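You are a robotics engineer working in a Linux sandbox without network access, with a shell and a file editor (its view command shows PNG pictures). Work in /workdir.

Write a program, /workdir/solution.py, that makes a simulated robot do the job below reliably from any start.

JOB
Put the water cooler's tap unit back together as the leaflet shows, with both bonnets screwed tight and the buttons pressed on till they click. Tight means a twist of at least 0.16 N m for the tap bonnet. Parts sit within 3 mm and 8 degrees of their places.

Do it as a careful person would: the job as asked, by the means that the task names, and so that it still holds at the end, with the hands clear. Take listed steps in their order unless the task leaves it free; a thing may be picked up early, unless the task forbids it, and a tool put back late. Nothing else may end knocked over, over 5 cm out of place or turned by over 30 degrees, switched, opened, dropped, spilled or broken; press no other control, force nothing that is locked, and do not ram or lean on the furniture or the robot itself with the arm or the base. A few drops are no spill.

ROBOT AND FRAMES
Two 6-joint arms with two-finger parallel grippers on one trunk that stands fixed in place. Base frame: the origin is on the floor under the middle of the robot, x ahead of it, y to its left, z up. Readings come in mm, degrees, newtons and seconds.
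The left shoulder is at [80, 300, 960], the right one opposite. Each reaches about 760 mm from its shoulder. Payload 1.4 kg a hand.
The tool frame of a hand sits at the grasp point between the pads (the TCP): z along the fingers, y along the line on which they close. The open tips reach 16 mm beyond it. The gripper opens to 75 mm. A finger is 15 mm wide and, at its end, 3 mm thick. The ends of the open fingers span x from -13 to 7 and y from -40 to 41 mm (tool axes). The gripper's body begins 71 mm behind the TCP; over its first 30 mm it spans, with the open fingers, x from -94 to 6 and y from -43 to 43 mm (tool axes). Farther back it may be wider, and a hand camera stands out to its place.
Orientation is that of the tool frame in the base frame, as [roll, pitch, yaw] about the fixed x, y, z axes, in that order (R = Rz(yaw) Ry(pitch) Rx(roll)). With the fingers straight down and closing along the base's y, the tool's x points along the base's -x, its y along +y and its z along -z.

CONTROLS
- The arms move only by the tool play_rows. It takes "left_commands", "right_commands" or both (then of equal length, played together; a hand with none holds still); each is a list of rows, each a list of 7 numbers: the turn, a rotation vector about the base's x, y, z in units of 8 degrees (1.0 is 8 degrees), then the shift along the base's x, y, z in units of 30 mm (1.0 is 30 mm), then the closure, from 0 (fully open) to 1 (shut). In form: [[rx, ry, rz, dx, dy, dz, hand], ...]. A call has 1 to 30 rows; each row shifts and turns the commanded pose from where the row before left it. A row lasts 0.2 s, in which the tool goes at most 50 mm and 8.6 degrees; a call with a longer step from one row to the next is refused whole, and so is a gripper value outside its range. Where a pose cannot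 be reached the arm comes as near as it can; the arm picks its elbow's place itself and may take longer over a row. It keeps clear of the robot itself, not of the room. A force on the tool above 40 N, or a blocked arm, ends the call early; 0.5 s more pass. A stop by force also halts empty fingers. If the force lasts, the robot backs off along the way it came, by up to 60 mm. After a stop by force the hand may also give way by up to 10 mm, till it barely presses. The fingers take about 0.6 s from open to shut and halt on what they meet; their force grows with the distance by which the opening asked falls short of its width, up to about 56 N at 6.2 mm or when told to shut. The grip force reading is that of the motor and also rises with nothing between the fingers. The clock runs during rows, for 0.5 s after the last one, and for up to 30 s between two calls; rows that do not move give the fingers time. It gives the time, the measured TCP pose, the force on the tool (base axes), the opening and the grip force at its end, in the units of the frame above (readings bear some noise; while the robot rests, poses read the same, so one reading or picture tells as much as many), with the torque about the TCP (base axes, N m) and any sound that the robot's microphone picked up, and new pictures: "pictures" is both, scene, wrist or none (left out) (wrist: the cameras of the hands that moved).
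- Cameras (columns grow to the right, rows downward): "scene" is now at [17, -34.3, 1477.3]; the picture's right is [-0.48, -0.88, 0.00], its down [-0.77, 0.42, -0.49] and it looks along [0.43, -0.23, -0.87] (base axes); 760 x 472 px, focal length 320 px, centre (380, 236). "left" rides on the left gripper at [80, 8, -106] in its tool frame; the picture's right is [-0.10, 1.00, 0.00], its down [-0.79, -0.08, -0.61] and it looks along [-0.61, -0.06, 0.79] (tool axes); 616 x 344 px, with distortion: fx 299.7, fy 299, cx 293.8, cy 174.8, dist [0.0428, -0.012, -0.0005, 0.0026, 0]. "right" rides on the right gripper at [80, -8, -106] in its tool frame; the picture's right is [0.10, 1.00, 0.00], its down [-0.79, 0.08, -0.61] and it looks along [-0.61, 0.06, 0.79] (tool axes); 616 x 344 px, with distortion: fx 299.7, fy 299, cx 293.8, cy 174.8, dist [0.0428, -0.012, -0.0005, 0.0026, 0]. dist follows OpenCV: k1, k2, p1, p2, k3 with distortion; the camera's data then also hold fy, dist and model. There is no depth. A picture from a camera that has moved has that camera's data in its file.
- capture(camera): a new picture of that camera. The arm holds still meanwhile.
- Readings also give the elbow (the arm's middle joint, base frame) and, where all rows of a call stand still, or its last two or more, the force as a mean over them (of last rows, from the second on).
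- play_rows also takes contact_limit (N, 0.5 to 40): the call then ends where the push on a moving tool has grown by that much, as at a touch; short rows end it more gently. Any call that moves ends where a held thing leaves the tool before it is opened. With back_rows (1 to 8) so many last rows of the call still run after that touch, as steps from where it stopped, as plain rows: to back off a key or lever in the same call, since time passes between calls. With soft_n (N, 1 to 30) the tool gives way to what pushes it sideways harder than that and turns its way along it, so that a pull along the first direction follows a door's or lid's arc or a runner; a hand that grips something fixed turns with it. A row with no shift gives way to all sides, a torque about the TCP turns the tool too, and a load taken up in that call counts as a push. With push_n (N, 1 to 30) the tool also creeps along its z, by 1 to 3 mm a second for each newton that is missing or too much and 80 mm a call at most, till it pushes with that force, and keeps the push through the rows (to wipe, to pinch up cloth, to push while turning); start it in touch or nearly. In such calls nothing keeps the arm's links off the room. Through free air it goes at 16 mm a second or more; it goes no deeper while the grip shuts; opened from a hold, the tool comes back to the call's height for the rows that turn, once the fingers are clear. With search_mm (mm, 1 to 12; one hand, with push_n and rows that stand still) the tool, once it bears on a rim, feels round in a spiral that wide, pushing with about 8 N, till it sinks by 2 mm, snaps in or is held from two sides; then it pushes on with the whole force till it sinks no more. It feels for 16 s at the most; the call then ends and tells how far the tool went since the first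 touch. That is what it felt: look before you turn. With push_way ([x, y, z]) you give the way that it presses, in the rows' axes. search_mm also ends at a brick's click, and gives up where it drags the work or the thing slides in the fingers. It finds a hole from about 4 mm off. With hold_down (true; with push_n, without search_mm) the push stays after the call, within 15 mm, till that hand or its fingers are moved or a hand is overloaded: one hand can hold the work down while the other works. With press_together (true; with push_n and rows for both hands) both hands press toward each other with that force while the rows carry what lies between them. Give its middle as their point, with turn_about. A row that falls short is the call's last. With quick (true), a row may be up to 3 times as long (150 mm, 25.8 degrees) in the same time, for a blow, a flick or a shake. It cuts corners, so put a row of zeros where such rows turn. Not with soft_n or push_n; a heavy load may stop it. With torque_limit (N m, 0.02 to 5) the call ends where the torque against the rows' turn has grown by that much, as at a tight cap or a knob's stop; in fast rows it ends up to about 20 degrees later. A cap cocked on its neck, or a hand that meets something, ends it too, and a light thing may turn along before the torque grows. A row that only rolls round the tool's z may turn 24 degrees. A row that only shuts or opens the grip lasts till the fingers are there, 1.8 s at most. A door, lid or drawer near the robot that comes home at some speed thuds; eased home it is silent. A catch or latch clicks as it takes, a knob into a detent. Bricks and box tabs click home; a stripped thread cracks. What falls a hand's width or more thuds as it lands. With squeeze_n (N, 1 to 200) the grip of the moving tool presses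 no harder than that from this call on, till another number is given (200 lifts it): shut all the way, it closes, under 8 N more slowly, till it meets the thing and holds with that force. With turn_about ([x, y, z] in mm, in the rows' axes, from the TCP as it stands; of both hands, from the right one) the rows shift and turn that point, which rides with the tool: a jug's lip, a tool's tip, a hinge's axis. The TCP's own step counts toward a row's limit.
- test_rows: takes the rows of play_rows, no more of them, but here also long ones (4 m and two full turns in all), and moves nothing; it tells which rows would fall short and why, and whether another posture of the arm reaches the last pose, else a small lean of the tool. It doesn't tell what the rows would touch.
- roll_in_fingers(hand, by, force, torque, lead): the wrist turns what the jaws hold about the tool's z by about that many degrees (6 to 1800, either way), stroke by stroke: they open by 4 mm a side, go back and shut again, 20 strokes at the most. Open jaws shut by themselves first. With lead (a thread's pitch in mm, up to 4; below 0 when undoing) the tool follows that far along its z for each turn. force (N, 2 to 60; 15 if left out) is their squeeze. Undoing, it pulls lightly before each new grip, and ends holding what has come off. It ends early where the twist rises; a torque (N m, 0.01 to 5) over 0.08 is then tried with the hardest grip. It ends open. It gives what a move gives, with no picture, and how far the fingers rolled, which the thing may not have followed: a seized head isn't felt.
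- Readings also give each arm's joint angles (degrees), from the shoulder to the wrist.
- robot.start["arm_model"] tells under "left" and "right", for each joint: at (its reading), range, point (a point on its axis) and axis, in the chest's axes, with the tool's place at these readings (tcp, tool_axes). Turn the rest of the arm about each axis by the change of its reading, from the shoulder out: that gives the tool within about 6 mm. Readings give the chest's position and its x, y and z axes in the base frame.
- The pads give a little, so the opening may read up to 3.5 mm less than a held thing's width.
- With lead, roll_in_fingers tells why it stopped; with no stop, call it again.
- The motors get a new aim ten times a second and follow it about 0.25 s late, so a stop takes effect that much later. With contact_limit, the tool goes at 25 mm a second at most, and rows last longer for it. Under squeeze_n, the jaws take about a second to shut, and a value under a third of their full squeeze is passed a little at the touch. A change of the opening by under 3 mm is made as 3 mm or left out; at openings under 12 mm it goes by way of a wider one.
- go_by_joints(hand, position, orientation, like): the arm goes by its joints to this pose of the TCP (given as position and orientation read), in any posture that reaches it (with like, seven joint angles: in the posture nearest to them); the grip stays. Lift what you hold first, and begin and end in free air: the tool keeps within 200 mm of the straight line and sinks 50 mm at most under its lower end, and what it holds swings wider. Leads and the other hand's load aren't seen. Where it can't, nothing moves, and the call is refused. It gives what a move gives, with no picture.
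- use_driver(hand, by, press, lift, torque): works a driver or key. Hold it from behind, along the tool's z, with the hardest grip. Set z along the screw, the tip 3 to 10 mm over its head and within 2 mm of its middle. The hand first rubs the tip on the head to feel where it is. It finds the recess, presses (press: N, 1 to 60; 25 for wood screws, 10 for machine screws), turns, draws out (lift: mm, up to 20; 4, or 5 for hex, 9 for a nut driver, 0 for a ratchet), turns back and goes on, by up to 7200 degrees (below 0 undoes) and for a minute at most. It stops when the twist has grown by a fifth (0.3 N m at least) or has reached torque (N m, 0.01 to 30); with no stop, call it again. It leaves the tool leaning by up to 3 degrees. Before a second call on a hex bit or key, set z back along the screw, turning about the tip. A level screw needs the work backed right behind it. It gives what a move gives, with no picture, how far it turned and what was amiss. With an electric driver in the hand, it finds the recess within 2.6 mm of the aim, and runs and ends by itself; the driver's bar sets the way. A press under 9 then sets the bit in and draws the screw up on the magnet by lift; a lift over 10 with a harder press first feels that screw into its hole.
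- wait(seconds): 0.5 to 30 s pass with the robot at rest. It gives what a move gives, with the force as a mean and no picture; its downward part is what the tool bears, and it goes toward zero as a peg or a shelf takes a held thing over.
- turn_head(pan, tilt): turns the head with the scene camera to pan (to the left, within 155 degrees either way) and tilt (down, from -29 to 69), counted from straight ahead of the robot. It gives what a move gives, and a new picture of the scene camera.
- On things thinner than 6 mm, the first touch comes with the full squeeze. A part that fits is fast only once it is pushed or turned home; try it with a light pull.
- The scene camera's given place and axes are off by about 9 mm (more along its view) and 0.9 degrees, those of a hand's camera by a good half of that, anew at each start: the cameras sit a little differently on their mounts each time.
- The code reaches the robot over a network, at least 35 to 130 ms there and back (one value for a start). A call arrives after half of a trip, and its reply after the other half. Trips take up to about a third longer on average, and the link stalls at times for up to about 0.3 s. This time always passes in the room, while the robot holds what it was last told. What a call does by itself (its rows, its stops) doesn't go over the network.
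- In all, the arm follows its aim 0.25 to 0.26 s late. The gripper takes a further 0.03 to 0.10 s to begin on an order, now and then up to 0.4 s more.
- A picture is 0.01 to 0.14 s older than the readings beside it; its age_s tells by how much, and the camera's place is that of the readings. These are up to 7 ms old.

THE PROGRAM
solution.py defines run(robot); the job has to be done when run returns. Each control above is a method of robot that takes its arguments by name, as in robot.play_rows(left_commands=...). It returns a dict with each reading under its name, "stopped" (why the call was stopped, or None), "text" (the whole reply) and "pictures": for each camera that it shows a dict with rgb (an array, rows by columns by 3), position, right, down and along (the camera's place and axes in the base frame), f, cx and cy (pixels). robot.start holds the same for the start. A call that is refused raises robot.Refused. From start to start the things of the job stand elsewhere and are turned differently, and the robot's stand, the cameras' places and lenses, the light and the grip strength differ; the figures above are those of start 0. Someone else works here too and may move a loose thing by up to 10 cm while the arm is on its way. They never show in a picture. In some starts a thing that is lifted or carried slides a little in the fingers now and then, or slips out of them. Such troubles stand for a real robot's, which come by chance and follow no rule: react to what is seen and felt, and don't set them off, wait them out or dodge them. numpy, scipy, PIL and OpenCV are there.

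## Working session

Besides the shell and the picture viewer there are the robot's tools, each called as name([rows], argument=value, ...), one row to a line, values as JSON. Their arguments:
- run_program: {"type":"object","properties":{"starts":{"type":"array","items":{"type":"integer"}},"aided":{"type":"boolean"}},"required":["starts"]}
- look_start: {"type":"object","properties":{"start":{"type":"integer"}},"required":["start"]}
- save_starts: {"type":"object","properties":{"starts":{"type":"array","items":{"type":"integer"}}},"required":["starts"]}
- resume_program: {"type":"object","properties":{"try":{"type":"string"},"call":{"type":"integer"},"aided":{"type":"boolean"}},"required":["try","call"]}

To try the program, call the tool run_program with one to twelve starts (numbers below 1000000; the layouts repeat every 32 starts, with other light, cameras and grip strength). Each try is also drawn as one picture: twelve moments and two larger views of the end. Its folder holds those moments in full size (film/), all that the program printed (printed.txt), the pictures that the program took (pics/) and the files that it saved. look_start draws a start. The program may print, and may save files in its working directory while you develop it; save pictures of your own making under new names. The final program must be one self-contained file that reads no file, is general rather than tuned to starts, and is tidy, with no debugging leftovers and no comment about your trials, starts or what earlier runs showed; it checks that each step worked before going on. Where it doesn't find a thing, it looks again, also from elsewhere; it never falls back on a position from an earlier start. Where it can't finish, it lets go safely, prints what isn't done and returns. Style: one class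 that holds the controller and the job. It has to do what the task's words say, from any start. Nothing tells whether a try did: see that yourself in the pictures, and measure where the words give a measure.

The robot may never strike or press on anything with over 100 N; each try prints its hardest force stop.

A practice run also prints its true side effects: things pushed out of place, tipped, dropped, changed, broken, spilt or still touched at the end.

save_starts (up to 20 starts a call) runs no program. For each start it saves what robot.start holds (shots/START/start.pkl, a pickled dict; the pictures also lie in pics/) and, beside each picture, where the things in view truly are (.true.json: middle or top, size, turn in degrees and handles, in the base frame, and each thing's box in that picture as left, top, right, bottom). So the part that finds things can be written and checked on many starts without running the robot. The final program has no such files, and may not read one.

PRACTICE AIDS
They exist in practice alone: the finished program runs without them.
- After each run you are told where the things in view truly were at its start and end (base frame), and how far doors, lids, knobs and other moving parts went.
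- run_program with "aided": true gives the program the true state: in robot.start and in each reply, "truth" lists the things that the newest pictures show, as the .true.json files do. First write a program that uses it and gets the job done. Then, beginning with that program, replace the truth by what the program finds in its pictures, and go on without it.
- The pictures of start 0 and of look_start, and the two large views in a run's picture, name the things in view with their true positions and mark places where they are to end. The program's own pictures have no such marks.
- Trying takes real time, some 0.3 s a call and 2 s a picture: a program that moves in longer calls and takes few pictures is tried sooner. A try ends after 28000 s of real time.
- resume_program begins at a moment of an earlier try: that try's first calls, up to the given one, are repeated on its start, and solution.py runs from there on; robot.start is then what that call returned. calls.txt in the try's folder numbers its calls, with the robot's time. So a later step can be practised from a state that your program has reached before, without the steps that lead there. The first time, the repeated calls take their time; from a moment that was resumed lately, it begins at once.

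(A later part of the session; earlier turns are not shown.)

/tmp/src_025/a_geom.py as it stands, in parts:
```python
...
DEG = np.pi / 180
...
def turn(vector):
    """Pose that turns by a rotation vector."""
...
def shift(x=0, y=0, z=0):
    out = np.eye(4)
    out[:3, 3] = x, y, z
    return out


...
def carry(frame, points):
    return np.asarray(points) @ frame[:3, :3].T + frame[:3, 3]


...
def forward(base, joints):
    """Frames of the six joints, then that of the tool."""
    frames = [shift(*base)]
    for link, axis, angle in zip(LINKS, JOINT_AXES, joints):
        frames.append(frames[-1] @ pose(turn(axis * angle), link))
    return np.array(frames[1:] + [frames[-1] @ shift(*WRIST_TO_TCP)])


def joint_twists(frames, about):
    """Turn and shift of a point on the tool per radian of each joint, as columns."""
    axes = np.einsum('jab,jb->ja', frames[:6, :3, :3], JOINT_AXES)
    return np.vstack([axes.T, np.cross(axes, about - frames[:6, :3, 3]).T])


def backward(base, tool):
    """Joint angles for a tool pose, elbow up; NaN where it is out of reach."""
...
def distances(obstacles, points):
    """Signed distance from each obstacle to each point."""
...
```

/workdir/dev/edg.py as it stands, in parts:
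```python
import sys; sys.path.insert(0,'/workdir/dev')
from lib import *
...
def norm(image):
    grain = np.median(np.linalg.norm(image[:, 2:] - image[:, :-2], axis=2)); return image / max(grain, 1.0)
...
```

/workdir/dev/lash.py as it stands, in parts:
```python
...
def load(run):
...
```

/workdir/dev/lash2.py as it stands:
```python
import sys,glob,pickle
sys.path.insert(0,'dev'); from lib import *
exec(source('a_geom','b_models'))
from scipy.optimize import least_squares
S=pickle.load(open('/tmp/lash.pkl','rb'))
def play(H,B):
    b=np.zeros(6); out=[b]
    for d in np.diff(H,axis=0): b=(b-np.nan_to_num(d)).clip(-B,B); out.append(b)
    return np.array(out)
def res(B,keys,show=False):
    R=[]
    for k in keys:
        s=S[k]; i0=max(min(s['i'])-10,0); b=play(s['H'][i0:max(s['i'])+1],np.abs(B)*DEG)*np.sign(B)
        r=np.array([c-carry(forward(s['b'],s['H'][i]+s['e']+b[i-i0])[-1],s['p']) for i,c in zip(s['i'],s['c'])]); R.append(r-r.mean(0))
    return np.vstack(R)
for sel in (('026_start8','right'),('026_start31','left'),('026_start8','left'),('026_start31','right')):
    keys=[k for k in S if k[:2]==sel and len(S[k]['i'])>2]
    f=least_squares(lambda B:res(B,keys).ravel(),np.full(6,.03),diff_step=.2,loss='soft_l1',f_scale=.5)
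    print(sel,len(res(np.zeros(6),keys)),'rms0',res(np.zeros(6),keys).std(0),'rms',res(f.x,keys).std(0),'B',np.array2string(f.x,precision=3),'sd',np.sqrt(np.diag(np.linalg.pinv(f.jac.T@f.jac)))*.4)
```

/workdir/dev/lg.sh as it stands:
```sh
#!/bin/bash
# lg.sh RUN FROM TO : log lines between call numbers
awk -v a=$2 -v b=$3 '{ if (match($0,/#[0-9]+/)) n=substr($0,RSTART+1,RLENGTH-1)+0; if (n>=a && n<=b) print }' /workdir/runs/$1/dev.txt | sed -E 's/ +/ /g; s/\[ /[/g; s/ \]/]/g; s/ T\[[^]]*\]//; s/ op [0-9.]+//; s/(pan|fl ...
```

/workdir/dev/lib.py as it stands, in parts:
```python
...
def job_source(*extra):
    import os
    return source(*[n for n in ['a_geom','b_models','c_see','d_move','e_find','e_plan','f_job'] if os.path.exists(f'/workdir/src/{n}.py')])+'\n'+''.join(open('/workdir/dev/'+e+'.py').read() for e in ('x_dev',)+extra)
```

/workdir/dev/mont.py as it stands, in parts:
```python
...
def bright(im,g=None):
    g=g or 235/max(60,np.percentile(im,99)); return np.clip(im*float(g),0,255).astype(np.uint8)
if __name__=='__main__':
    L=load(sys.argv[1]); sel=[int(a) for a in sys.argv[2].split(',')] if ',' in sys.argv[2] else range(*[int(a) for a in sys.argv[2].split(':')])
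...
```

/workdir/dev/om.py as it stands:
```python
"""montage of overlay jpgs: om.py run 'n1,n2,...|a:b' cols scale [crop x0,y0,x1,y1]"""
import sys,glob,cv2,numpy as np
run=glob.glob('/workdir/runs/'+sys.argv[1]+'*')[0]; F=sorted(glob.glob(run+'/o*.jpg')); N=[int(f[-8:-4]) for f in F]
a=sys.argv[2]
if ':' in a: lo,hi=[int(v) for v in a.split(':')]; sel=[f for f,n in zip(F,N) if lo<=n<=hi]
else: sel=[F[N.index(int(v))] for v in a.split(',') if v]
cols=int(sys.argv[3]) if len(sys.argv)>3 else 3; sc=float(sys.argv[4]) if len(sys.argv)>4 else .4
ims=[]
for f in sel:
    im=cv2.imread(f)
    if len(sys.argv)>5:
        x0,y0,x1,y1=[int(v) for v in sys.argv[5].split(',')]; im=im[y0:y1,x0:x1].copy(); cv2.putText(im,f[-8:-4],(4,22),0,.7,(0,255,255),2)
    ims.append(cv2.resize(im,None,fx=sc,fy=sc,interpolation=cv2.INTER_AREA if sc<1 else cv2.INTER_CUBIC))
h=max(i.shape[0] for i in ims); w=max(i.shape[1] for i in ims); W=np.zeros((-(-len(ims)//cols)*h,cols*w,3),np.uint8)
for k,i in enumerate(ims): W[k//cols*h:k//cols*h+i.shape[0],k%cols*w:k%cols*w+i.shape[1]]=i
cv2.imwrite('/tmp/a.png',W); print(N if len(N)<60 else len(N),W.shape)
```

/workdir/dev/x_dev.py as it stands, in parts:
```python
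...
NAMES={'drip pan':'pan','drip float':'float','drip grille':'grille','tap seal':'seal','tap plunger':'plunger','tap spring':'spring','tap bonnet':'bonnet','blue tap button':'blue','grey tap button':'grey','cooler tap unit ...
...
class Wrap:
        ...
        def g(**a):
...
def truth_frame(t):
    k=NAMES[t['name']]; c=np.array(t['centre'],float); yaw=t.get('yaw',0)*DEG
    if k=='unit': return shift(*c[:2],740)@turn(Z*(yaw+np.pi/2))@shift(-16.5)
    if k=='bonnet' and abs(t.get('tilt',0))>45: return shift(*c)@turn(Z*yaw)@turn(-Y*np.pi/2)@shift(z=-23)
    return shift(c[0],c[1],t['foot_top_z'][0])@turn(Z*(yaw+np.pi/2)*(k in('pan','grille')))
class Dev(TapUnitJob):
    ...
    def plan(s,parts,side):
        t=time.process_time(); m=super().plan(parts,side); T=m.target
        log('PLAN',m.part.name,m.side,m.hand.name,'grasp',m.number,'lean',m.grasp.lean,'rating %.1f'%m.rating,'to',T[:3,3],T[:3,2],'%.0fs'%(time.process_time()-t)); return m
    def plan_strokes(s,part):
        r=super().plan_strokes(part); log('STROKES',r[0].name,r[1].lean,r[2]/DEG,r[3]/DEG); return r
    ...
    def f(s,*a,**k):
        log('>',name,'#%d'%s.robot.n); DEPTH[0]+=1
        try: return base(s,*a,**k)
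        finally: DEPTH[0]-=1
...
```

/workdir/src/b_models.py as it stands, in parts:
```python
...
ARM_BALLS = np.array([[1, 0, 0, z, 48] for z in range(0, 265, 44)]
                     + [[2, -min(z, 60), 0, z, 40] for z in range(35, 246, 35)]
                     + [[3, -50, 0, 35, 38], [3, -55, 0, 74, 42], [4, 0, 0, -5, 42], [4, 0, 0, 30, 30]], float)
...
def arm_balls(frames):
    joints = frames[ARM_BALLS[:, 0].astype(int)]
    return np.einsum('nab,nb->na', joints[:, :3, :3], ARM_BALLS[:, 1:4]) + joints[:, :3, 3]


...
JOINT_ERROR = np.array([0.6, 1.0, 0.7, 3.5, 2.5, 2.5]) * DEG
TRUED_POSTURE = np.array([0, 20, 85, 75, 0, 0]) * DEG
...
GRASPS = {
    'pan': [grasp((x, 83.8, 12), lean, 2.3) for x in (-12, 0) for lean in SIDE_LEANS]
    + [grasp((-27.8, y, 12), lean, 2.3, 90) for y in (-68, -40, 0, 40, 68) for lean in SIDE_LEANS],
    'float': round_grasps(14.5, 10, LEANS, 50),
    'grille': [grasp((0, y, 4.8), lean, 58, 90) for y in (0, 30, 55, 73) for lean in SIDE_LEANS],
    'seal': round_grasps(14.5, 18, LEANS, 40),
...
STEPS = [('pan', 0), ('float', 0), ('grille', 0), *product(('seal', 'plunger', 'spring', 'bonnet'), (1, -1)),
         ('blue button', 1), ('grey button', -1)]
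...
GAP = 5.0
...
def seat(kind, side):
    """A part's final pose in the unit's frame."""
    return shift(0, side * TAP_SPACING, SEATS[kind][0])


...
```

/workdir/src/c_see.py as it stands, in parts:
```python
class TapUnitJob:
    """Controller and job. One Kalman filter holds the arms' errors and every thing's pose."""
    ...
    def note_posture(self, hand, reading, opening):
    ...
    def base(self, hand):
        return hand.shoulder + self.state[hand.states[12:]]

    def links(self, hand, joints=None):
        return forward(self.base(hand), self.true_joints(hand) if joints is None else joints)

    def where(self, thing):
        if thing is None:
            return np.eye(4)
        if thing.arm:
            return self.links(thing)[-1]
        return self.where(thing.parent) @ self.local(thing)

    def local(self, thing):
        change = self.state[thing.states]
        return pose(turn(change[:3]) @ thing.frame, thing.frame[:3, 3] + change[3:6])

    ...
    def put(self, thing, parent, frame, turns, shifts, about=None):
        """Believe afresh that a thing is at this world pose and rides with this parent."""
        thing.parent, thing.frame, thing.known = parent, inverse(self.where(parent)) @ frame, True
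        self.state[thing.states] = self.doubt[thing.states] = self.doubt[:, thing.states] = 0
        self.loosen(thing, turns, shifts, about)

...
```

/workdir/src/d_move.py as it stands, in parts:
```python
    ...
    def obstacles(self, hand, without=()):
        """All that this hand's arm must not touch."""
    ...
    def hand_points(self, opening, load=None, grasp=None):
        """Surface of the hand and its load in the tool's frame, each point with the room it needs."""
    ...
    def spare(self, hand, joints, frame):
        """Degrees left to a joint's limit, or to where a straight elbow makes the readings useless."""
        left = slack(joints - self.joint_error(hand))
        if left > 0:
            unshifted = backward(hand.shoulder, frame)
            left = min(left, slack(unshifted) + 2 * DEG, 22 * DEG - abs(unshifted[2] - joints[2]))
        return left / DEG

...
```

```bash
cd /workdir; dev/lg.sh 026_start31 642 720 130; dev/lg.sh 026_start31 1575 1640 130;  rm -f /tmp/a.png; python3 dev/om.py 026_start31 655:700 4 0.3
```

```text
 #642 L un88 pl88 R un88 pl84 @unit [-0.1 -51.7 175.4] ax[-0.4 0.] y0.0 d[-0.5 1.1 -1.2] t0
 INSTALLED plunger -1
 CHECKPOINT spring1 call 642 t 907.8 cpu 87
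 PLAN spring 1 left grasp 6 lean 48 rating 20.2 to [-0. 52.1 192.] [0. 0. 1.] 1s
 > take #645
 #649 L un78 sp75 @mat [-220.8 188.1 0.1] ax[0. 0.] y0.3 d[-1.9 1.7 0.7] t0
 #651 L un82 sp67 @mat [-220.9 187.9 0.1] ax[0. 0.] y0.3 d[-2. 1.4 0.7] t0
 #653 L un81 sp60 @mat [-220.7 187.6 0.2] ax[0. 0.] y0.4 d[-1.8 1.1 0.7] t0
 settle 3 [0.6 0.4 -0. -0.2 -0.2 -0.4] 
 #661 L un90 sp83 @left [-223.9 195.2 51.2] ax[1.2 -1.5] y-49.7 d[-0.9 2.4 -0.3] t1
 > mate #661
 #664 L un95 sp92 @left [-1.6 54.7 255.9] ax[0.7 -0.9] y-39.9 d[-1.8 1.9 0.4] t3
 #669 L un87 pl88 sp83 R un77 pl84 sp60 @left [-0.2 53.1 233.8] ax[0.9 -0.9] y-39.9 d[-1.5 2.5 0.4] t4
 settle 2 [-0.6 -1.1 -0.6 0.3 -0.4 -1.1] 
 #673 L un92 pl88 sp81 R un83 pl80 sp57 @left [0.8 51.7 235.2] ax[1.1 -0.7] y-39.6 d[-1.4 2.2 0.8] t4
 settle 4 [-0.8 -0.9 -0.1 0.3 -0.2 0.8] 
 #679 L un93 pl88 sp83 R un83 pl84 sp53 @left [0.8 51.8 232.] ax[1.1 -0.9] y-39.9 d[-1.4 2.2 0.5] t4
 settle 7 [0.6 -0.6 -2.2 0.5 0.1 -1.3] 
 #688 L un87 pl87 sp83 R un84 pl78 sp60 @left [1.3 53.3 234.7] ax[0.8 0.5] y-37.8 d[-1.9 2.9 0.2] t5
 settle 6 [-0. -0.3 -0.7 0. 0.4 0.6] 
 #696 L un92 pl90 sp83 R un86 pl76 sp50 @left [1.4 51.5 232.8] ax[0.2 -0.] y-39.4 d[-2. 3.1 0.3] t5
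 settle 1 [-0.3 -0.1 -0.4 0.2 -0. 0.7] 
 nudge #698 [-0.4 -0.2 -0.3 0.2 0.9 -4.2] h 38.5 F[0.9 -0.1 -0.1]
 nudge #699 [-0.4 0.8 0.1 -3. 0.7 -6.] h 38.5 F[0.5 -0.4 0.7]
 nudge #700 [0.8 0.5 -0.7 -3.4 3.4 -6.1] h 38.6 F[-1.9 0.7 0.8]
 #703 L un89 pl86 sp72 R un83 pl78 sp57 @left [5.5 47.3 233.9] ax[-0.8 1.2] y-39.5 d[-1.1 2.2 0.4] t6
 NOTHOME spring behind [5.5 5.5] above [41.7 41.8] @unit [-0. 52.8 177.2] ax[0.1 0.1] y-0.0 d[-0.5 1.5 0.7] t0
 #706 L un88 pl91 sp92 R un85 pl80 sp43 @left [6.5 46.5 240.4] ax[-1. 1.6] y-39.4 d[-1.1 2.4 -0.1] t7
 settle 5 [-0.1 -0.9 -1.5 0.3 -0.2 -0.8] 
 #713 L un91 pl89 sp86 R un83 pl82 sp50 @left [1. 52.8 233.9] ax[1.1 -0.2] y-38.5 d[-1.3 2.5 0.4] t4
 settle 6 [-0.5 -0.5 -0.7 0.1 0.1 -0.9] 
 #1580 L un87 bl83 blue @left [4.4 143.3 43.3] ax[-0.1 -0.1] y-24.0 d[-3.7 2.6 0.6] t1
 > mate #1580
 #1583 L un95 bl98 blue @left [0. 51.8 250.1] ax[0.7 -0.6] y-40.3 d[-3.4 3. 0.4] t1
 #1588 L un94 pl89 bl95 R un91 pl99 bl97 blue @left [3.3 50.7 232.2] ax[-0.1 0.1] y-40.1 d[-0.5 2.5 0.5] t0
 settle 3 [1. -0.3 -0.7 -0.4 0.2 0.3] 
 #1593 L un97 pl87 bl99 R un85 pl99 bl94 blue @left [1.1 50.9 233.6] ax[0.4 0.9] y-39.4 d[-0.6 1.8 -0.] t1
 settle 2 [0.5 -0.7 -0.5 -0.2 -0. 0.6] 
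 #1597 L un94 pl95 bl99 R un88 pl99 bl97 blue @left [1.1 51.7 232.9] ax[0.8 0.5] y-39.6 d[-0.6 1.6 0.3] t1
 settle 6 [0.5 -1. -0.7 -0.3 0.1 -0.3] 
 #1605 L un95 pl95 bl99 R un88 pl99 bl99 blue @left [1.3 51.6 233.] ax[1.2 0.4] y-39.4 d[-1.3 2.6 0.3] t1
 settle 8 [-0.3 -0.2 1.3 0.1 1.2 -0.6] FAIL
 #1615 L un93 pl86 bl97 R un95 pl95 bl94 blue @left [1.7 51.2 234.7] ax[0.2 -0.4] y-41.2 d[-1.1 2.1 0.1] t1
 settle 8 [-1.3 -0.1 2.4 -0.8 1. -1.6] FAIL
 nudge #1624 [-1.4 -0. 2.5 -1.5 0.8 -1.6] h 9.2 F[1.8 -1.2 -0.3]
 nudge #1625 [-0.6 0.6 2.1 -3.8 2.9 -5.7] h 8.9 F[0.3 -1.1 1.8]
 nudge #1626 [-0.4 0.7 2.1 -4.6 2.2 -5.7] h 8.7 F[1.6 -0.2 1.8]
 press 7 h 6.1 F[-0.5 0.2 5.5] 
 press 11 h 4.4 F[0.5 -1. 10.6] 
 !#1629 stopped in row 7 (left hand): the arm was blocked; the commanded pose is now the measured one
 press 14 h 11.9 F[-0.5 0.4 -0.1] 
 !#1630 stopped in row 6 (left hand): the arm was blocked; the commanded pose is now the measured one
 press 17 h 10.1 F[-0.7 -0.9 0.] 
 #1633 L un96 pl82 bl99 R un95 pl99 bl99 blue @left [4.5 47.7 230.3] ax[0.1 0.3] y-42.6 d[-0.3 1.6 -0.3] t1
 NOTHOME button behind [5.2 4.9] above [9. 9.] @unit [-0.5 52.1 177.2] ax[0.1 0.1] y-0.0 d[-0.4 1.9 -0.3] t1
 #1636 L un95 pl68 bl99 R un90 pl99 bl94 blue @left [-0.9 49.7 234.8] ax[1.6 -0.3] y-42.8 d[-0.5 1.5 0.2] t2
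 settle 8 [-0.4 0.7 4.4 0.8 -0.4 2.3] FAIL
427 (618, 1480, 3)
```

```bash
cd /workdir && rm -f /tmp/a.png; python3 dev/om.py 026_start31 695,696,1614,1615 2 0.9 250,100,1000,600
```

```text
427 (900, 1350, 3)
```

View /tmp/a.png

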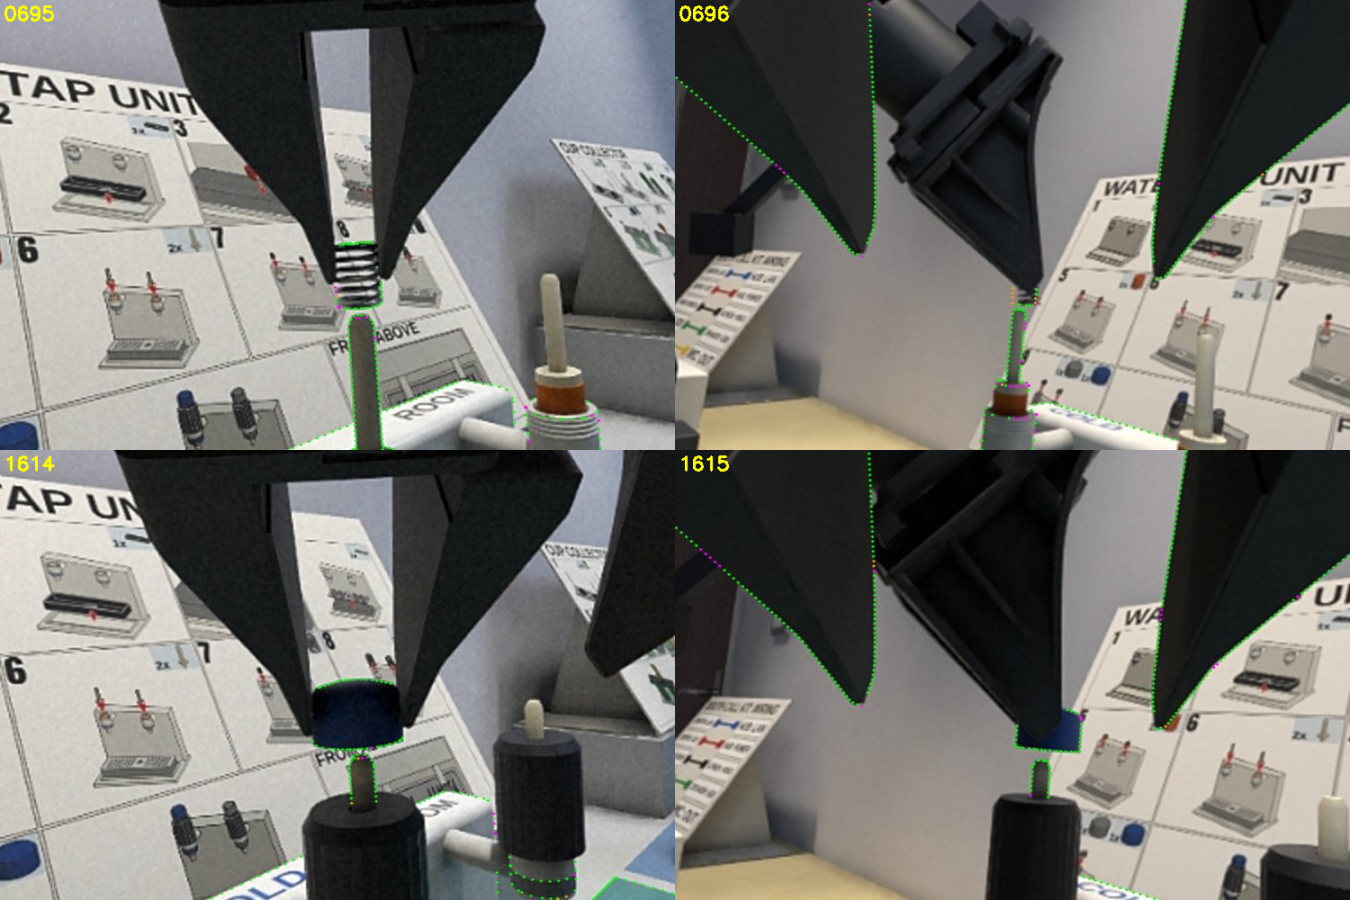

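```bash
cd /workdir && dev/lg.sh 026_start31 180 215 130; echo; dev/lg.sh 026_start4 590 622 130; echo; dev/lg.sh 026_start8 2660 2695 130; echo;  dev/lg.sh 026_start8 2888 2902 130; dev/lg.sh 026_start31 1715 1731 130
```

```text
 #182 R un77 fl99 @mat [-188.5 -244.1 0.1] ax[0. 0.] y0.8 d[0.1 1.4 -0.1] t0
 #184 R un77 fl24 fl30 UNSEEN @mat [-188.4 -244.1 0.1] ax[0. 0.] y0.8 d[25.2 51.4 -0.1] t0
 settle 3 [-0.5 -0.4 -0.3 -0. 0.2 -0.2] 
 #189 R un80 fl29 fl39 UNSEEN @mat [-188.4 -244.1 0.1] ax[0. 0.] y0.8 d[25.2 51.4 -0.1] t0
 settle 2 [-1.1 0.4 -0.5 -0.7 0.7 -0.3] 
 TROUBLE #194 the fingers missed the float
 PLAN float 0 right grasp 6 lean 48 rating 17.9 to [-0.1 0. 17.9] [-0.2 -0. 1.] 1s
 > take #196
 #199 R un74 un82 fl13 fl39 UNSEEN @mat [-188.4 -244.1 0.1] ax[0. 0.] y0.8 d[25.2 51.4 -0.1] t0
 TROUBLE #199 the float has moved
 > hunt #200
 locate 4 float [(1.8, [330.0, -412.0, 752.0])]
 confirm True ['0.99', '0.99', '0.97', '0.48', '0.47', '0.43'] @mat [-213.4 -294. 0.] ax[0. 0.] y-0.4 d[0. 1.5 -0.1] t0
 PLAN float 0 right grasp 6 lean 48 rating 18.0 to [-0.1 0. 17.9] [-0.2 0. 1.] 1s
 > take #212
 #215 R un74 un90 fl96 @mat [-217.6 -298. 0.1] ax[0. 0.] y-1.8 d[0.2 1.6 -0.1] t0
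 settle 2 [-0.2 0.2 -0.6 0.6 -0.8 -0.1] 

 #592 L un73 un73 bo91 R un89 bo99 @left [1.1 51.9 190.5] ax[0.3 0.8] y-29.7 d[0.1 0.5 -0.5] t1
 settle 2 [1.1 -0.8 -0.2 0. -0.1 -0.6] 
 nudge #595 [0.9 -1.3 -0.2 0.7 -0.3 6.7] h 6.9 F[-0.5 1.1 0.9]
 settle 1 [0.4 0.2 0.2 0.3 -0.2 0.4] 
 nudge #597 [-0. -0.7 0.1 -0.7 -1.3 -2.5] h 8.1 F[-1. 0. 0.]
 nudge #598 [0.6 1.1 0.2 -0.5 -0.3 -5.2] h 7.3 F[-2. 1.2 1.5]
 nudge #599 [0.9 1. 0.2 -0.6 -0. -6.6] h 7.9 F[-1.4 -0.5 1.9]
 nudge #600 [0.9 0.8 0.1 -1.3 0. -6.2] h 8.1 F[-0.7 -0.1 -0.4]
 press 4 h 6.9 F[0.9 -0.4 3.2] 
 #604 L un60 un58 bo91 R un85 bo95 @left [2.2 50.7 178.2] ax[-0.9 0.8] y-30.2 d[-0.4 0.2 0.1] t1
 HOME bonnet behind [2.3 2.2] above [8.8 8.9] @unit [-0. 52.1 177.2] ax[0.1 0.1] y-0.0 d[-1.2 0.3 -0.4] t1
 > start_thread #604
 press 4 h 5.8 F[0. 0.7 4.3] 
 twist #608 51 of 50 False [-1.4, 0.6, 3.5] [0.09, 0.01, 0.02] unit [0. 0.4] 0.0
 > screw #610
 STROKES left 70 20.0 -70.0
 #613 L bo33 bo70 @unit [-3.1 50.4 174.1] ax[6. -9.5] y0.3 d[3. 2.6 -1.4] t16
 settle 1 [-0.5 0.4 0.4 0.2 0.7 1.4] 
 #616 L un83 bo57 bo92 @unit [-2.2 49. 175.6] ax[-5.4 -13.9] y-1.2 d[-0.5 -0.3 -0.1] t16
 TROUBLE #616 the bonnet has moved
 > screw #617
 STROKES left 70 20.0 -70.0
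 #620 L bo88 @unit [-1.7 49.2 175.7] ax[-5.6 -13.9] y-0.9 d[-0.1 -0.1 -0.1] t16
 settle 1 [0. -0.4 -0.4 -0.2 -0.2 -1.2] 

 #2661 L un62 un66 bo71 R un88 bo97 @left [1.4 -52.8 190.7] ax[0.9 -1.2] y-40.6 d[0.8 -0.2 -0.3] t1
 settle 6 [-1.1 -0.9 0.5 -0.3 -0.3 0.6] 
 nudge #2668 [-0.5 -0.9 0.5 -0.1 1.3 -4.] h 16.4 F[-0.5 1. 1.5]
 nudge #2669 [-1. -0.5 0.5 -0.8 0.4 -5.1] h 16.1 F[-0.3 1.1 1.6]
 nudge #2670 [-1. -0.7 0.5 -0.9 0.7 -5.9] h 16.0 F[-0.3 1. 0.9]
 settle 3 [-0. -0.6 0.4 -0.4 -0.4 0.8] 
 nudge #2674 [0.4 -0.8 0.4 -0.4 0.5 -2.4] h 7.5 F[-0.4 0.9 1.2]
 nudge #2675 [0.8 -0.4 0.4 -0.9 1.2 -6.1] h 7.7 F[-0.3 -0.5 1.7]
 nudge #2676 [0.7 -0.3 0.4 -1. 1.2 -6.5] h 8.2 F[-1. 0.7 -0.2]
 press 4 h 6.3 F[0.4 0.3 2.8] 
 #2680 L un58 un60 bo60 R un86 bo98 @left [2.7 -54.4 178.] ax[-0. 0.6] y-40.5 d[0.7 -0.1 0.] t1
 HOME bonnet behind [2.3 2.2] above [8.9 9.] @unit [0.6 -51.7 177.3] ax[-0. -0.1] y-0.0 d[0.5 1.2 -0.2] t3
 > start_thread #2680
 > screw #2683
 STROKES left 50 5.0 -85.0
 #2687 L un97 bo38 bo93 @unit [0.7 -53. 177.5] ax[4.9 -4.9] y0.5 d[0.8 1. 1.4] t7
 TROUBLE #2687 the way to the bonnet is blocked
 > screw #2687
 STROKES left 50 5.0 -85.0
 #2690 L un99 bo92 @unit [0.9 -53. 177.5] ax[4.9 -4.9] y0.0 d[0.9 1. 1.4] t7
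 settle 4 [0.2 -0.1 -0. -1.2 0.7 0.6] 

 nudge #2890 [-0.1 -0.9 -3.1 0.6 0.9 -2.2] h 7.2 F[0.1 -0.4 0.2]
 nudge #2891 [-1.3 -1.2 -2.1 -0.3 -0.1 0.5] h 0.8 F[-1.5 -0.4 0.9]
 nudge #2892 [-1.2 -1.1 -2.2 -0.3 0.2 -1.9] h 0.9 F[-0.8 0.7 1.5]
 nudge #2893 [-1.3 -1.1 -2.2 -0.4 0.1 -2.9] h 0.9 F[-0.4 1.3 1.4]
 press 7 h -1.3 F[0.8 -0.1 5.8] 
 !#2895 heard: snap
 press 11 h -3.8 F[0.6 -0.5 9.4] snap
 #2898 L un94 bl98 R un88 bl99 blue @left [0.6 51.5 222.7] ax[0.8 -1.4] y-28.2 d[-0. 0.1 0.] t2
 HOME button behind [0.7 0.4] above [1.2 1.] @unit [0.2 51.9 177.1] ax[0. -0.2] y0.0 d[0.4 0.6 -1.4] t2
 > leave_seated #2898
 #2902 L un91 bl98 R un80 bl99 blue @unit [0.3 51.6 221.6] ax[-0.4 0.8] y0.0 d[0.7 0.5 -0.] t0
 INSTALLED blue button 1
 CHECKPOINT grey-1 call 2902 t 3243.5 cpu 251
 PLAN grey button -1 left grasp 5 lean 42 rating 23.1 to [0. -52.1 221.3] [0. 0. 1.] 1s
 #1717 L un88 pl88 gr91 R un93 pl94 gr98 grey @right [-0.3 -52. 233.4] ax[0.2 0.2] y10.1 d[-1.3 0.9 -0.2] t1
 nudge #1718 [0.5 -0.5 -0.2 -1.5 -0.2 -1.5] h 7.6 F[-0.4 -0.6 0.5]
 nudge #1719 [0.6 -1.4 -0. -0.5 -0.5 0.7] h 1.0 F[-2. -0.3 0.7]
 nudge #1720 [0.3 0.7 -0.3 -1.6 0.5 -2.3] h 1.3 F[1.3 0.5 0.4]
 nudge #1721 [-0.3 0.5 0.5 -1.8 0.3 -2.8] h 0.8 F[-1.7 -1.2 1.7]
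 !#1722 heard: snap
 press 7 h -1.3 F[0.7 0.6 8.6] snap
 #1725 L un95 gr83 R un90 gr98 grey @right [0.5 -51.9 221.9] ax[-0.8 -0.3] y9.5 d[-1.5 0.9 0.2] t0
 HOME button behind [0.8 0.9] above [0.4 0.4] @unit [0.1 -52.1 176.3] ax[-0.4 -0.1] y0.0 d[-1.9 0.7 -0.2] t0
 > leave_seated #1725
 #1729 L un87 gr85 R un99 gr91 grey @unit [0.4 -51.7 221.8] ax[-0.6 0.2] y0.0 d[-0.5 1.2 0.1] t0
 INSTALLED grey button -1
```

```bash
cd /workdir && for r in 026_start4 026_start8 026_start31; do echo $r; awk '/start_thread/{on=1; printf "\n ST"} /INSTALLED/{on=0} on&&/twist/{printf " <%s>",$3} on&&/bonnet@unit/{match($0,/\[[^]]*\] ax/); s=substr($0,RSTART+1,RLENGTH-5); n=split(s,a," "); printf " %s/%s",a[3],$NF}' runs/$r/dev.txt | cut -c1-420; echo; done
```

```text
026_start4

 ST <51> 174.1/t16 175.6/t16 175.7/t16 175.9/t16 176.3/t8 <90> 174.9/t0 <90> 174.6/t0 <90> 174.1/t0 <90> 173.7/t0 <90> 173.2/t0 <90> 172.6/t0 <90> 172.2/t0 <90> 171.6/t0 <90> 171.1/t0 <91> 170.6/t0 <91> 170.1/t0 <90> 169.6/t0 <79> 169.3/t0 169.2/t0 <1> 169.1/t0
 ST <20> 174.5/t0 174.9/t0 175./t0 <89> 174.9/t0 <90> 174.5/t0 <90> 174.1/t0 <90> 173.1/t0 <89> 172.8/t0 <89> 172.3/t0 <89> 171.9/t0 <89> 171./t0 <89> 170.6/t0 <89> 170.2/t0 <89> 169.6/t0 <65> 169.3/t0 169.3/t0 <1> 169.1/t0

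026_start8

 ST <10> 174.7/t0 175.4/t0 175.2/t0 <90> 174.9/t0 <90> 174.5/t0 <90> 174./t0 <90> 173.6/t0 <90> 173./t0 <90> 173./t0 <90> 173./t0 <90> 171.6/t0 <90> 171.2/t0 <90> 170.7/t0 <90> 170.2/t0 <68> 169.4/t0 169.4/t0 <1> 169.5/t0
 ST 177.5/t7 177.5/t7 177.3/t7 177./t7 <90> 175.3/t0 <91> 174.9/t0 <91> 174.4/t0 <90> 173.7/t0 <90> 173.4/t0 <90> 172.8/t0 <90> 172.2/t0 <91> 171.7/t0 <91> 171.2/t0 <90> 170.7/t0 <90> 170.2/t0 <91> 169.7/t0 <69> 169.2/t0 169.2/t0 <1> 169.2/t0

026_start31

 ST <60> 175.2/t0 175.3/t0 175.1/t0 <90> 174.9/t0 <90> 174.4/t0 <90> 173.9/t0 <90> 172.9/t0 <90> 172.7/t0 <90> 172.3/t0 <90> 171.2/t0 <90> 170.8/t0 <90> 170.6/t0 <90> 170.2/t0 <90> 169.7/t0 <76> 169.1/t0 169.2/t0 <1> 169.2/t0
 ST <49> 175.7/t0 175./t0 175./t0 <89> 174.7/t0 <89> 174.3/t0 <90> 173.8/t0 <89> 173.2/t0 <89> 172.7/t0 <90> 172.3/t0 <89> 171.2/t0 <89> 171./t0 <89> 170.7/t0 <89> 170.1/t0 <89> 169.6/t0 <36> 169.4/t0 169.4/t0 <12> 169.3/t0 169.3/t0 <2> 169.2/t0 169.2/t0 <3> 169.2/t0
```

```bash
cd /workdir && for r in 026_start4 026_start8 026_start31; do awk '/CHECKPOINT/{name=$2; printf "\n%s:",name} name~/seal|plunger|bonnet|spring|float/ && /nudge/{match($0,/ h -?[0-9.]+/); h=substr($0,RSTART+3,RLENGTH-3); if (h+0<20 && RSTART) printf " %s",h} /press/&&name!~/blue|grey/{printf " P%s=%s",$2,$4} /HOME/&&name!~/grille|pan|blue|grey/{match($0,/above \[ *-?[0-9.]+/); printf " (%s)",substr($0,RSTART+7,RLENGTH-7)}' runs/$r/dev.txt | grep -E "seal|plunger|bonnet|spring|float" | cut -c1-150; done
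```

```text
float0: 0.3 (-0.7)
seal1: 14.1 13.0 11.4 10.0 9.8 9.5 P6=-0.7 P10=-2.1 (2.8)
seal-1: 9.9 2.8 1.3 0.4 P6=-1.4 P10=-3.2 (0.2)
plunger1: 12.5 9.9 9.5 9.5 P6=-1.8 (0.4)
plunger-1: 11.7 9.9 8.6 6.1 2.2 2.9 1.1 0.6 P6=-2.0 (0.3)
spring1: 14.5 11.7 9.8 7.5 2.7 -0.0 (0.5)
spring-1: 14.9 9.5 8.2 5.2 2.5 0.3 (-0.2)
bonnet1: 6.9 8.1 7.3 7.9 8.1 P4=6.9 (8.8) P4=5.8
bonnet-1: 19.1 10.8 8.3 8.3 8.1 P4=4.2 (5.7) P4=4.3
float0: 3.8 -0.6 (-0.7)
seal1: 10.5 7.5 6.9 7.0 P6=-0.8 P10=-4.0 (-0.3)
seal-1: 13.2 5.5 0.3 P6=-2.6 P10=-4.5 (-0.)
plunger1: 12.1 6.5 6.2 5.0 4.6 4.2 P6=-1.7 (0.4)
plunger-1: 10.3 9.9 9.8 P6=8.8 (11.) 7.7 0.8 -0.6 P6=-1.9 (0.4)
spring1: 18.8 12.7 8.5 1.4 0.4 (0.3)
spring-1: (22.8) 14.6 7.3 2.2 1.0 -0.0 (-1.2)
bonnet1: 10.9 7.1 7.1 7.5 P4=3.8 (5.9) P4=3.4
bonnet-1: 18.9 16.4 16.1 16.0 7.5 7.7 8.2 P4=6.3 (8.9)
float0: -0.2 (1.5)
seal1: 9.7 9.6 9.2 P6=-0.7 P10=-2.9 (0.3)
seal-1: 7.6 4.0 -0.8 P6=-1.5 P10=-5.7 (0.3)
plunger1: 7.5 7.2 0.5 P6=-2.2 (0.4)
plunger-1: 11.2 6.3 2.3 2.1 -0.7 P6=-1.8 (0.2)
spring1: (41.7) (39.2) (39.1) (39.5) (40.) (40.6) -192.4 16.2 12.3 6.4 0.6 (4.7)
spring-1: 18.6 13.3 6.4 1.2 -0.6 (1.2)
bonnet1: 19.5 17.2 17.4 17.3 7.9 7.9 7.6 P4=6.4 (9.) P4=6.6
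bonnet-1: 11.9 7.2 6.4 4.0 4.0 4.1 P4=3.1 (5.9) P4=3.1
```

```bash
cd /workdir && cat dev/layouts.py; sed -n 1,140p src/a_geom.py
```

```text
def layout(n):
    """job with true beliefs for layout n"""
    st=pickle.load(open('/workdir/shots/%d/start.pkl'%n,'rb'))
    class R: start=st; Refused=Exception
    j=Dev(); j.robot=Wrap(R); j.set_up_beliefs(st); j.set_up_motion(st)
    blk=open('/workdir/all_starts.txt').read().split('== ')[n+1].split('\n')[1:]; T=[]
    for l in blk:
        if '[' not in l: continue
        name=l[:l.index('[')].strip(); import re; v=[float(x) for x in re.findall(r'-?\d+\.?\d*',l[l.index('['):])]
        if name in NAMES: T.append(dict(name=name,centre=v[:3],yaw=v[6],tilt=v[7],foot_top_z=v[8:10]))
    U=[t for t in T if t['name']=='cooler tap unit']; g=[t for t in T if t['name']=='drip grille']
    O=truth_frame(U[0]) if U else shift(g[0]['centre'][0]+158.5,g[0]['centre'][1]+105,740)
    j.unit=j.add_thing('unit',UNIT,None,O,[0]*7); j.mat=j.add_thing('mat',MAT,None,O,[0]*7); j.parts=[]
    for t in T:
        k=NAMES[t['name']]
        if k=='unit': continue
        kind='button' if k in('blue','grey') else k
        p=j.add_thing(k,SHAPES[kind],None,truth_frame(t),[0]*7); p.kind=kind; j.parts.append(p)
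    for h in j.hands: j.note_posture(h,pose(tool_axes(h.side*40*DEG,10*DEG),[280,h.side*480,1040]),75)
    return j
"""Reassembles the tap unit of a water cooler with two soft arms and their cameras.

Lengths are in mm, angles in radians unless a name says otherwise, poses are 4 x 4 matrices.
"""
from itertools import product
from types import SimpleNamespace

import cv2
import numpy as np
from scipy.spatial import ConvexHull
from scipy.spatial.transform import Rotation

DEG = np.pi / 180
X, Y, Z = np.eye(3)
HANDS = ('left', 'right')
TABLE = 740.0


# ---------------------------------------------------------------- poses

def skew(v):
    return np.array([[0, -v[2], v[1]], [v[2], 0, -v[0]], [-v[1], v[0], 0]])


def turn(vector):
    """Pose that turns by a rotation vector."""
    angle, out = np.linalg.norm(vector), np.eye(4)
    if angle > 1e-12:
        k = skew(vector) / angle
        out[:3, :3] += np.sin(angle) * k + (1 - np.cos(angle)) * k @ k
    return out


def shift(x=0, y=0, z=0):
    out = np.eye(4)
    out[:3, 3] = x, y, z
    return out


def pose(rotation, position):
    out = shift(*position)
    out[:3, :3] = rotation[:3, :3]
    return out


def inverse(frame):
    return pose(frame[:3, :3].T, -frame[:3, 3] @ frame[:3, :3])


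def carry(frame, points):
    return np.asarray(points) @ frame[:3, :3].T + frame[:3, 3]


def rotation_vector(frame):
    return Rotation.from_matrix(frame[:3, :3]).as_rotvec()


def unit(v):
    return v / np.maximum(np.linalg.norm(v, axis=-1, keepdims=True), 1e-9)


def wrap(angle):
    return (angle + np.pi) % (2 * np.pi) - np.pi


def azimuth(v):
    return np.arctan2(v[1], v[0])


def tool_axes(heading, lean, roll=0.0):
    """Tool that points down, leant forward by lean along heading, then rolled about itself."""
    return turn(Z * heading) @ turn(Y * (np.pi - lean)) @ turn(Z * roll)


# ---------------------------------------------------------------- the arm

JOINT_AXES = np.array([Z, Y, Y, Y, X, Z])
LINKS = np.array([[0, 0, 0], [20, 0, 0], [0, 0, 264], [-60, 0, 245], [0, 0, 74], [0, 0, 0]])
WRIST_TO_TCP = np.array([44.0, 0, 166.2])
JOINT_LOW = np.array([-140, -85, 22, -86, -84, -115]) * DEG
JOINT_HIGH = np.array([140, 115, 170, 86, 84, 115]) * DEG


def forward(base, joints):
    """Frames of the six joints, then that of the tool."""
    frames = [shift(*base)]
    for link, axis, angle in zip(LINKS, JOINT_AXES, joints):
        frames.append(frames[-1] @ pose(turn(axis * angle), link))
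    return np.array(frames[1:] + [frames[-1] @ shift(*WRIST_TO_TCP)])


def joint_twists(frames, about):
    """Turn and shift of a point on the tool per radian of each joint, as columns."""
    axes = np.einsum('jab,jb->ja', frames[:6, :3, :3], JOINT_AXES)
    return np.vstack([axes.T, np.cross(axes, about - frames[:6, :3, 3]).T])


def backward(base, tool):
    """Joint angles for a tool pose, elbow up; NaN where it is out of reach."""
    wrist = carry(tool, -WRIST_TO_TCP) - base
    heading = azimuth(wrist)
    axes = turn(-Z * heading) @ tool
    pitch = np.arctan2(axes[0, 2], axes[2, 2]) % (2 * np.pi)
    out = np.hypot(*wrist[:2]) - LINKS[1, 0] - LINKS[4, 2] * np.sin(pitch)
    up = wrist[2] - LINKS[4, 2] * np.cos(pitch)
    upper, fore = np.linalg.norm(LINKS[2:4], axis=1)
    cosine = (out ** 2 + up ** 2 - upper ** 2 - fore ** 2) / (2 * upper * fore)
    if abs(cosine) > 1:
        return np.full(6, np.nan)
    bend = np.arccos(cosine)
    shoulder = np.arctan2(out, up) - np.arctan2(fore * np.sin(bend), upper + fore * cosine)
    elbow = bend - np.arctan2(LINKS[3, 0], LINKS[3, 2])
    return np.array([heading, shoulder, elbow, pitch - shoulder - elbow,
                     -np.arcsin(np.clip(axes[1, 2], -1, 1)), np.arctan2(axes[1, 0], axes[1, 1])])


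def slack(joints):
    """Angle left to the nearest joint limit; below zero for an impossible posture."""
    return np.nan_to_num(np.minimum(joints - JOINT_LOW, JOINT_HIGH - joints), nan=-1).min()


# ---------------------------------------------------------------- shapes

def ring(radius, z, sides=24):
    angle = np.arange(sides) * 2 * np.pi / sides
    return np.column_stack([np.cos(angle) * radius * 1.005, np.sin(angle) * radius * 1.005,
                            np.full(sides, z)])


def lathe(*profile, sides=24):
    """Corners of a round piece given as (radius, height) pairs."""
    return np.vstack([ring(radius, z, sides) for radius, z in profile])


def oblong(x, y, z, corner=0.0):
    """Outline of a level rectangle over the ranges x and y, with round corners."""
    points = []
    for quarter, (i, j) in enumerate(((1, 1), (0, 1), (0, 0), (1, 0))):
        for angle in (quarter + np.linspace(0, 1, 4 if corner else 1)) * np.pi / 2:
            points.append([x[i] + corner * (np.cos(angle) + 1 - 2 * i),
```

```bash
cd /workdir && export OMP_NUM_THREADS=1 OPENBLAS_NUM_THREADS=1 && cat > dev/layouts.py <<'EOF'
"""offline planning over all layouts: layouts.py [list]"""
import sys,re
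sys.path.insert(0,'/workdir/dev'); from lib import *
exec(job_source())
def log(*a): pass
def layout(n,seed=None):
    st=pickle.load(open('/workdir/shots/%d/start.pkl'%n,'rb'))
    class R: start=st; Refused=Exception
    j=Dev(Wrap(R))
    blk=open('/workdir/all_starts.txt').read().split('== ')[n+1].split('\n')[1:]; T=[]
    for l in blk:
        if '[' not in l: continue
        name=l[:l.index('[')].strip(); v=[float(x) for x in re.findall(r'-?\d+\.?\d*',l[l.index('['):])]
        if name in NAMES: T.append(dict(name=name,centre=v[:3],yaw=v[6],tilt=v[7],foot_top_z=v[8:10]))
    U=[t for t in T if t['name']=='cooler tap unit']; g=[t for t in T if t['name']=='drip grille']
    O=truth_frame(U[0]) if U else shift(g[0]['centre'][0]+158.5,g[0]['centre'][1]+105,740)
    j.put(j.mat,None,O,0,0); j.put(j.unit,j.mat,O,0,0)
    for t in T:
        k=NAMES[t['name']]
        if k=='unit': continue
        p=[p for p in j.parts if p.name.split()[0]==k and not p.known][0]; j.put(p,j.mat,truth_frame(t),0,0)
    for h in j.hands:
        if seed is not None:
            e=np.random.default_rng(seed*7+h.side+1).normal(size=6)*JOINT_ERROR; f=forward(h.shoulder,TRUED_POSTURE)
            j.state[h.states[:6]]=e; j.state[h.states[12:]]=-joint_twists(f,f[-1,:3,3])[3:]@e
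        j.note_posture(h,forward(h.shoulder,np.array([40*h.side,3,88,72,0,0])*DEG)[-1],75)
    return j
def simulate(j,show=True):
    out=[]
    for name,side in STEPS:
        parts=[p for p in j.parts if p.name==name and p.known and p.parent is j.mat]
        if not parts: out.append(name[:4]+':absent'); continue
        tag=''
        for k in range(4):
            try: m=TapUnitJob.plan(j,parts,side)
            except RuntimeError: out.append('%s:NONE%s'%(name[:4],[j.local(p)[:2,3].round().tolist() for p in parts])); m=None; break
            if j.leeway: tag+='L'
            if m.rating<12: tag+='(%.0f)'%m.rating
            if m.side is not None: break
            tag+='D'; j.put(m.part,j.mat,j.where(j.mat)@m.target,0,0)
        if tag: out.append(name[:4]+':'+tag)
        j.put(m.part if m else parts[0],j.unit,j.where(j.unit)@seat(parts[0].kind,side),0,0)
        if name=='bonnet' and m:
            try: r=TapUnitJob.plan_strokes(j,m.part); (r[2]-r[3])/DEG<59 and out.append('stroke%.0f'%((r[2]-r[3])/DEG))
            except RuntimeError: out.append('stroke:NONE')
    return out
if __name__=='__main__':
    for n in map(int,sys.argv[1].split(',')):
        t=time.process_time(); j=layout(n,n+int(sys.argv[2]) if len(sys.argv)>2 else None); print(n,j.where(j.mat)[:2,3].round(),*simulate(j),'%.0fs'%(time.process_time()-t),flush=True)
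EOF
(python3 dev/layouts.py $(seq -s, 0 15) 0 > /tmp/l1.txt 2>&1 & python3 dev/layouts.py $(seq -s, 16 31) 0 > /tmp/l2.txt 2>&1; wait); cat /tmp/l1.txt /tmp/l2.txt
```

```text
0 [ 594. -120.] bonn:D bonn:NONE[[56.0, 129.0]] blue:D 8s
1 [494.  80.] gril:D 9s
2 [592. -20.] gril:D spri:NONE[[78.0, -175.0]] bonn:(10)D bonn:NONE[[82.0, 167.0]] 12s
3 [594. -20.] seal:D bonn:(12) 7s
4 [594. -20.] blue:NONE[[158.0, 237.0]] 8s
5 [394. -20.] 11s
6 [494.  80.] gril:D 11s
7 [394. -20.] pan:D bonn:(9)D 19s
8 [494. -20.] 10s
9 [494. -70.] bonn:(8)D 14s
10 [394. -20.] gril:NONE[[-164.0, -105.0]] bonn:D grey:absent 17s
11 [494. -70.] 10s
12 [444. -20.] bonn:D 11s
13 [394.  30.] gril:(10) bonn:D 12s
14 [544. -20.] bonn:D 10s
15 [544.  30.] bonn:NONE[[172.0, -279.0]] 9s
16 [544. -20.] bonn:D 9s
17 [394. -20.] pan:D bonn:D 17s
18 [ 544. -120.] bonn:D bonn:absent 8s
19 [394. -20.] 11s
20 [444.  80.] gril:D 12s
21 [ 544. -120.] bonn:D 9s
22 [394. -20.] floa:(4) 10s
23 [494. -20.] seal:absent bonn:D 12s
24 [494.  30.] 10s
25 [544.  30.] gril:(11) 9s
26 [394. -20.] pan:D bonn:(8)D 22s
27 [444.  30.] gril:(12) bonn:D bonn:D 12s
28 [394.  30.] gril:D bonn:D 15s
29 [494.  80.] gril:(10) 9s
30 [544.  30.] 9s
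31 [ 544. -120.] 8s
```

```bash
cd /workdir && export OMP_NUM_THREADS=1 OPENBLAS_NUM_THREADS=1 && cat > dev/why.py <<'EOF'
import sys
src=open('/workdir/dev/layouts.py').read().split("if __name__")[0]; exec(src)
def why(n,name,xy,seed):
    j=layout(n,seed); p=min([p for p in j.parts if p.name==name and p.known],key=lambda p:np.linalg.norm(j.local(p)[:2,3]-xy)); F=j.where(p); R=[]
    for q in j.parts:
        if q.known and [s[0] for s in STEPS].index(q.name)<[s[0] for s in STEPS].index(name): q.known=False
    print(n,name,'mid',carry(j.local(p),p.model.middle),'axis',F[:3,2])
    for h in j.hands:
        ob=j.obstacles(h,[p])
        for k,g in enumerate(GRASPS[p.kind]):
            for spin in (0,180) if p.model.radius>50 else range(0,360,5):
                T=F@turn(Z*spin*DEG)@g.hold
                if T[2,2]>.2: continue
                q=backward(j.base(h),T); sp=j.spare(h,q,T)
                if sp<-5: continue
                P=j.hand_points(g.width+2*GAP); t=P[:,3]==0; fr=j.links(h,q)
                D=[distances(ob,carry(T,P[m,:3]))-P[m,3] for m in (t,~t)]; arm=(distances(ob,arm_balls(fr)[3:])-ARM_BALLS[3:,4]).min()
                i=np.unravel_index(D[1].argmin(),D[1].shape)
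                R.append((min(sp-2,D[0].min()-.5,D[1].min()-1,arm),h.name,k,g.lean,spin,round(sp,1),round(D[0].min(),1),round(D[1].min(),1),round(arm),P[~t][i[1],:3].round().tolist(),(q/DEG).round().tolist()))
    for r in sorted(R,reverse=True)[:3]: print('  ',r[1:])
why(0,'bonnet',(56,129),0); why(2,'spring',(78,-175),2); why(2,'bonnet',(82,167),2); why(4,'blue button',(158,237),4); why(10,'grille',(-164,-105),10); why(15,'bonnet',(172,-279),15)
EOF
python3 dev/why.py; python3 - <<'EOF'
import sys; sys.path.insert(0,'/workdir/dev')
import cv2,numpy as np,glob
from mont import bright
ims=[]
for n in (0,2,4,15):
    f=sorted(glob.glob('/workdir/shots/%d/pics/*scene.png'%n))[0]; im=cv2.imread(f); ims.append(cv2.resize(bright(im)[0:300,60:560],None,fx=1.4,fy=1.4))
cv2.imwrite('/tmp/a.png',np.vstack([np.hstack(ims[:2]),np.hstack(ims[2:])]))
EOF
```

```text
0 bonnet mid [ 58.5 152.   17. ] axis [0.1 1.  0. ]
   ('left', 3, 70, 145, -1.1, -2.6, 2.2, 52, [-70.0, 36.0, -43.0], [-17.0, 90.0, 21.0, 32.0, 14.0, -99.0])
   ('left', 4, 80, 140, -1.7, -3.9, 6.0, 78, [-21.0, 22.0, -3.0], [-20.0, 78.0, 44.0, 17.0, 1.0, -100.0])
   ('left', 5, 90, 140, -2.9, -4.2, 8.9, 71, [-21.0, 22.0, -3.0], [-23.0, 78.0, 41.0, 22.0, -11.0, -103.0])
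2 spring mid [  78.5 -175.     8.6] axis [0. 0. 1.]
   ('right', 7, 53, 10, -0.2, 5.0, 10.3, 68, [98.0, -21.0, -118.0], [10.0, 70.0, 60.0, -3.0, -0.0, -0.0])
   ('right', 7, 53, 5, -0.3, 5.0, 10.3, 60, [98.0, -21.0, -118.0], [11.0, 70.0, 60.0, -3.0, 5.0, 3.0])
   ('right', 7, 53, 15, -0.3, 5.0, 10.3, 76, [98.0, -21.0, -118.0], [9.0, 70.0, 60.0, -3.0, -5.0, -4.0])
2 bonnet mid [ 74.5 145.   17. ] axis [-0.3 -0.9  0. ]
   ('left', 18, -70, 25, 12.2, -2.0, 2.8, 2, [6.0, -48.0, -71.0], [-21.0, 71.0, 48.0, 37.0, -21.0, -92.0])
   ('left', 18, -70, 20, -0.2, -0.5, -1.8, 0, [-59.0, -45.0, -49.0], [-21.0, 82.0, 23.0, 56.0, -21.0, -92.0])
   ('left', 17, -80, 30, 14.4, -2.7, -1.5, 30, [82.0, -21.0, -132.0], [-18.0, 65.0, 61.0, 23.0, -9.0, -89.0])
4 blue button mid [158.5 237.    8.3] axis [0. 0. 1.]
   ('left', 8, 56, 330, 2.4, 4.4, -12.4, 51, [-94.0, -43.0, -60.0], [-1.0, 88.0, 24.0, 16.0, 24.0, 17.0])
   ('left', 8, 56, 335, 12.2, 3.8, -14.6, 46, [-94.0, -43.0, -60.0], [-2.0, 83.0, 33.0, 9.0, 19.0, 13.0])
   ('left', 8, 56, 340, 16.8, 3.4, -16.6, 41, [-94.0, -43.0, -60.0], [-3.0, 81.0, 39.0, 6.0, 14.0, 10.0])
10 grille mid [-164.5 -105.    14.5] axis [0. 0. 1.]
   ('right', 35, 52, 0, 10.1, 14.8, -3.5, 31, [-65.0, 60.0, -60.0], [35.0, 18.0, 161.0, -35.0, -40.0, -41.0])
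   ('right', 34, 45, 0, 14.0, 14.8, -3.5, 36, [-65.0, 60.0, -60.0], [39.0, 14.0, 157.0, -23.0, -33.0, -41.0])
   ('right', 33, 35, 0, 20.8, 14.8, -3.5, 42, [-65.0, 60.0, -60.0], [44.0, 13.0, 150.0, -9.0, -24.0, -40.0])
15 bonnet mid [ 151.5 -268.    17. ] axis [-0.9  0.5  0. ]
   ('right', 19, -60, 345, 15.9, 0.7, 1.6, 26, [6.0, 48.0, -71.0], [6.0, 75.0, 41.0, 31.0, 6.0, 37.0])
   ('right', 19, -60, 340, 18.1, -0.8, 7.3, 41, [6.0, 48.0, -60.0], [4.0, 71.0, 50.0, 23.0, 2.0, 38.0])
   ('right', 20, -50, 340, 19.6, -0.8, 2.3, 39, [6.0, 48.0, -71.0], [6.0, 66.0, 66.0, 5.0, 9.0, 39.0])
```

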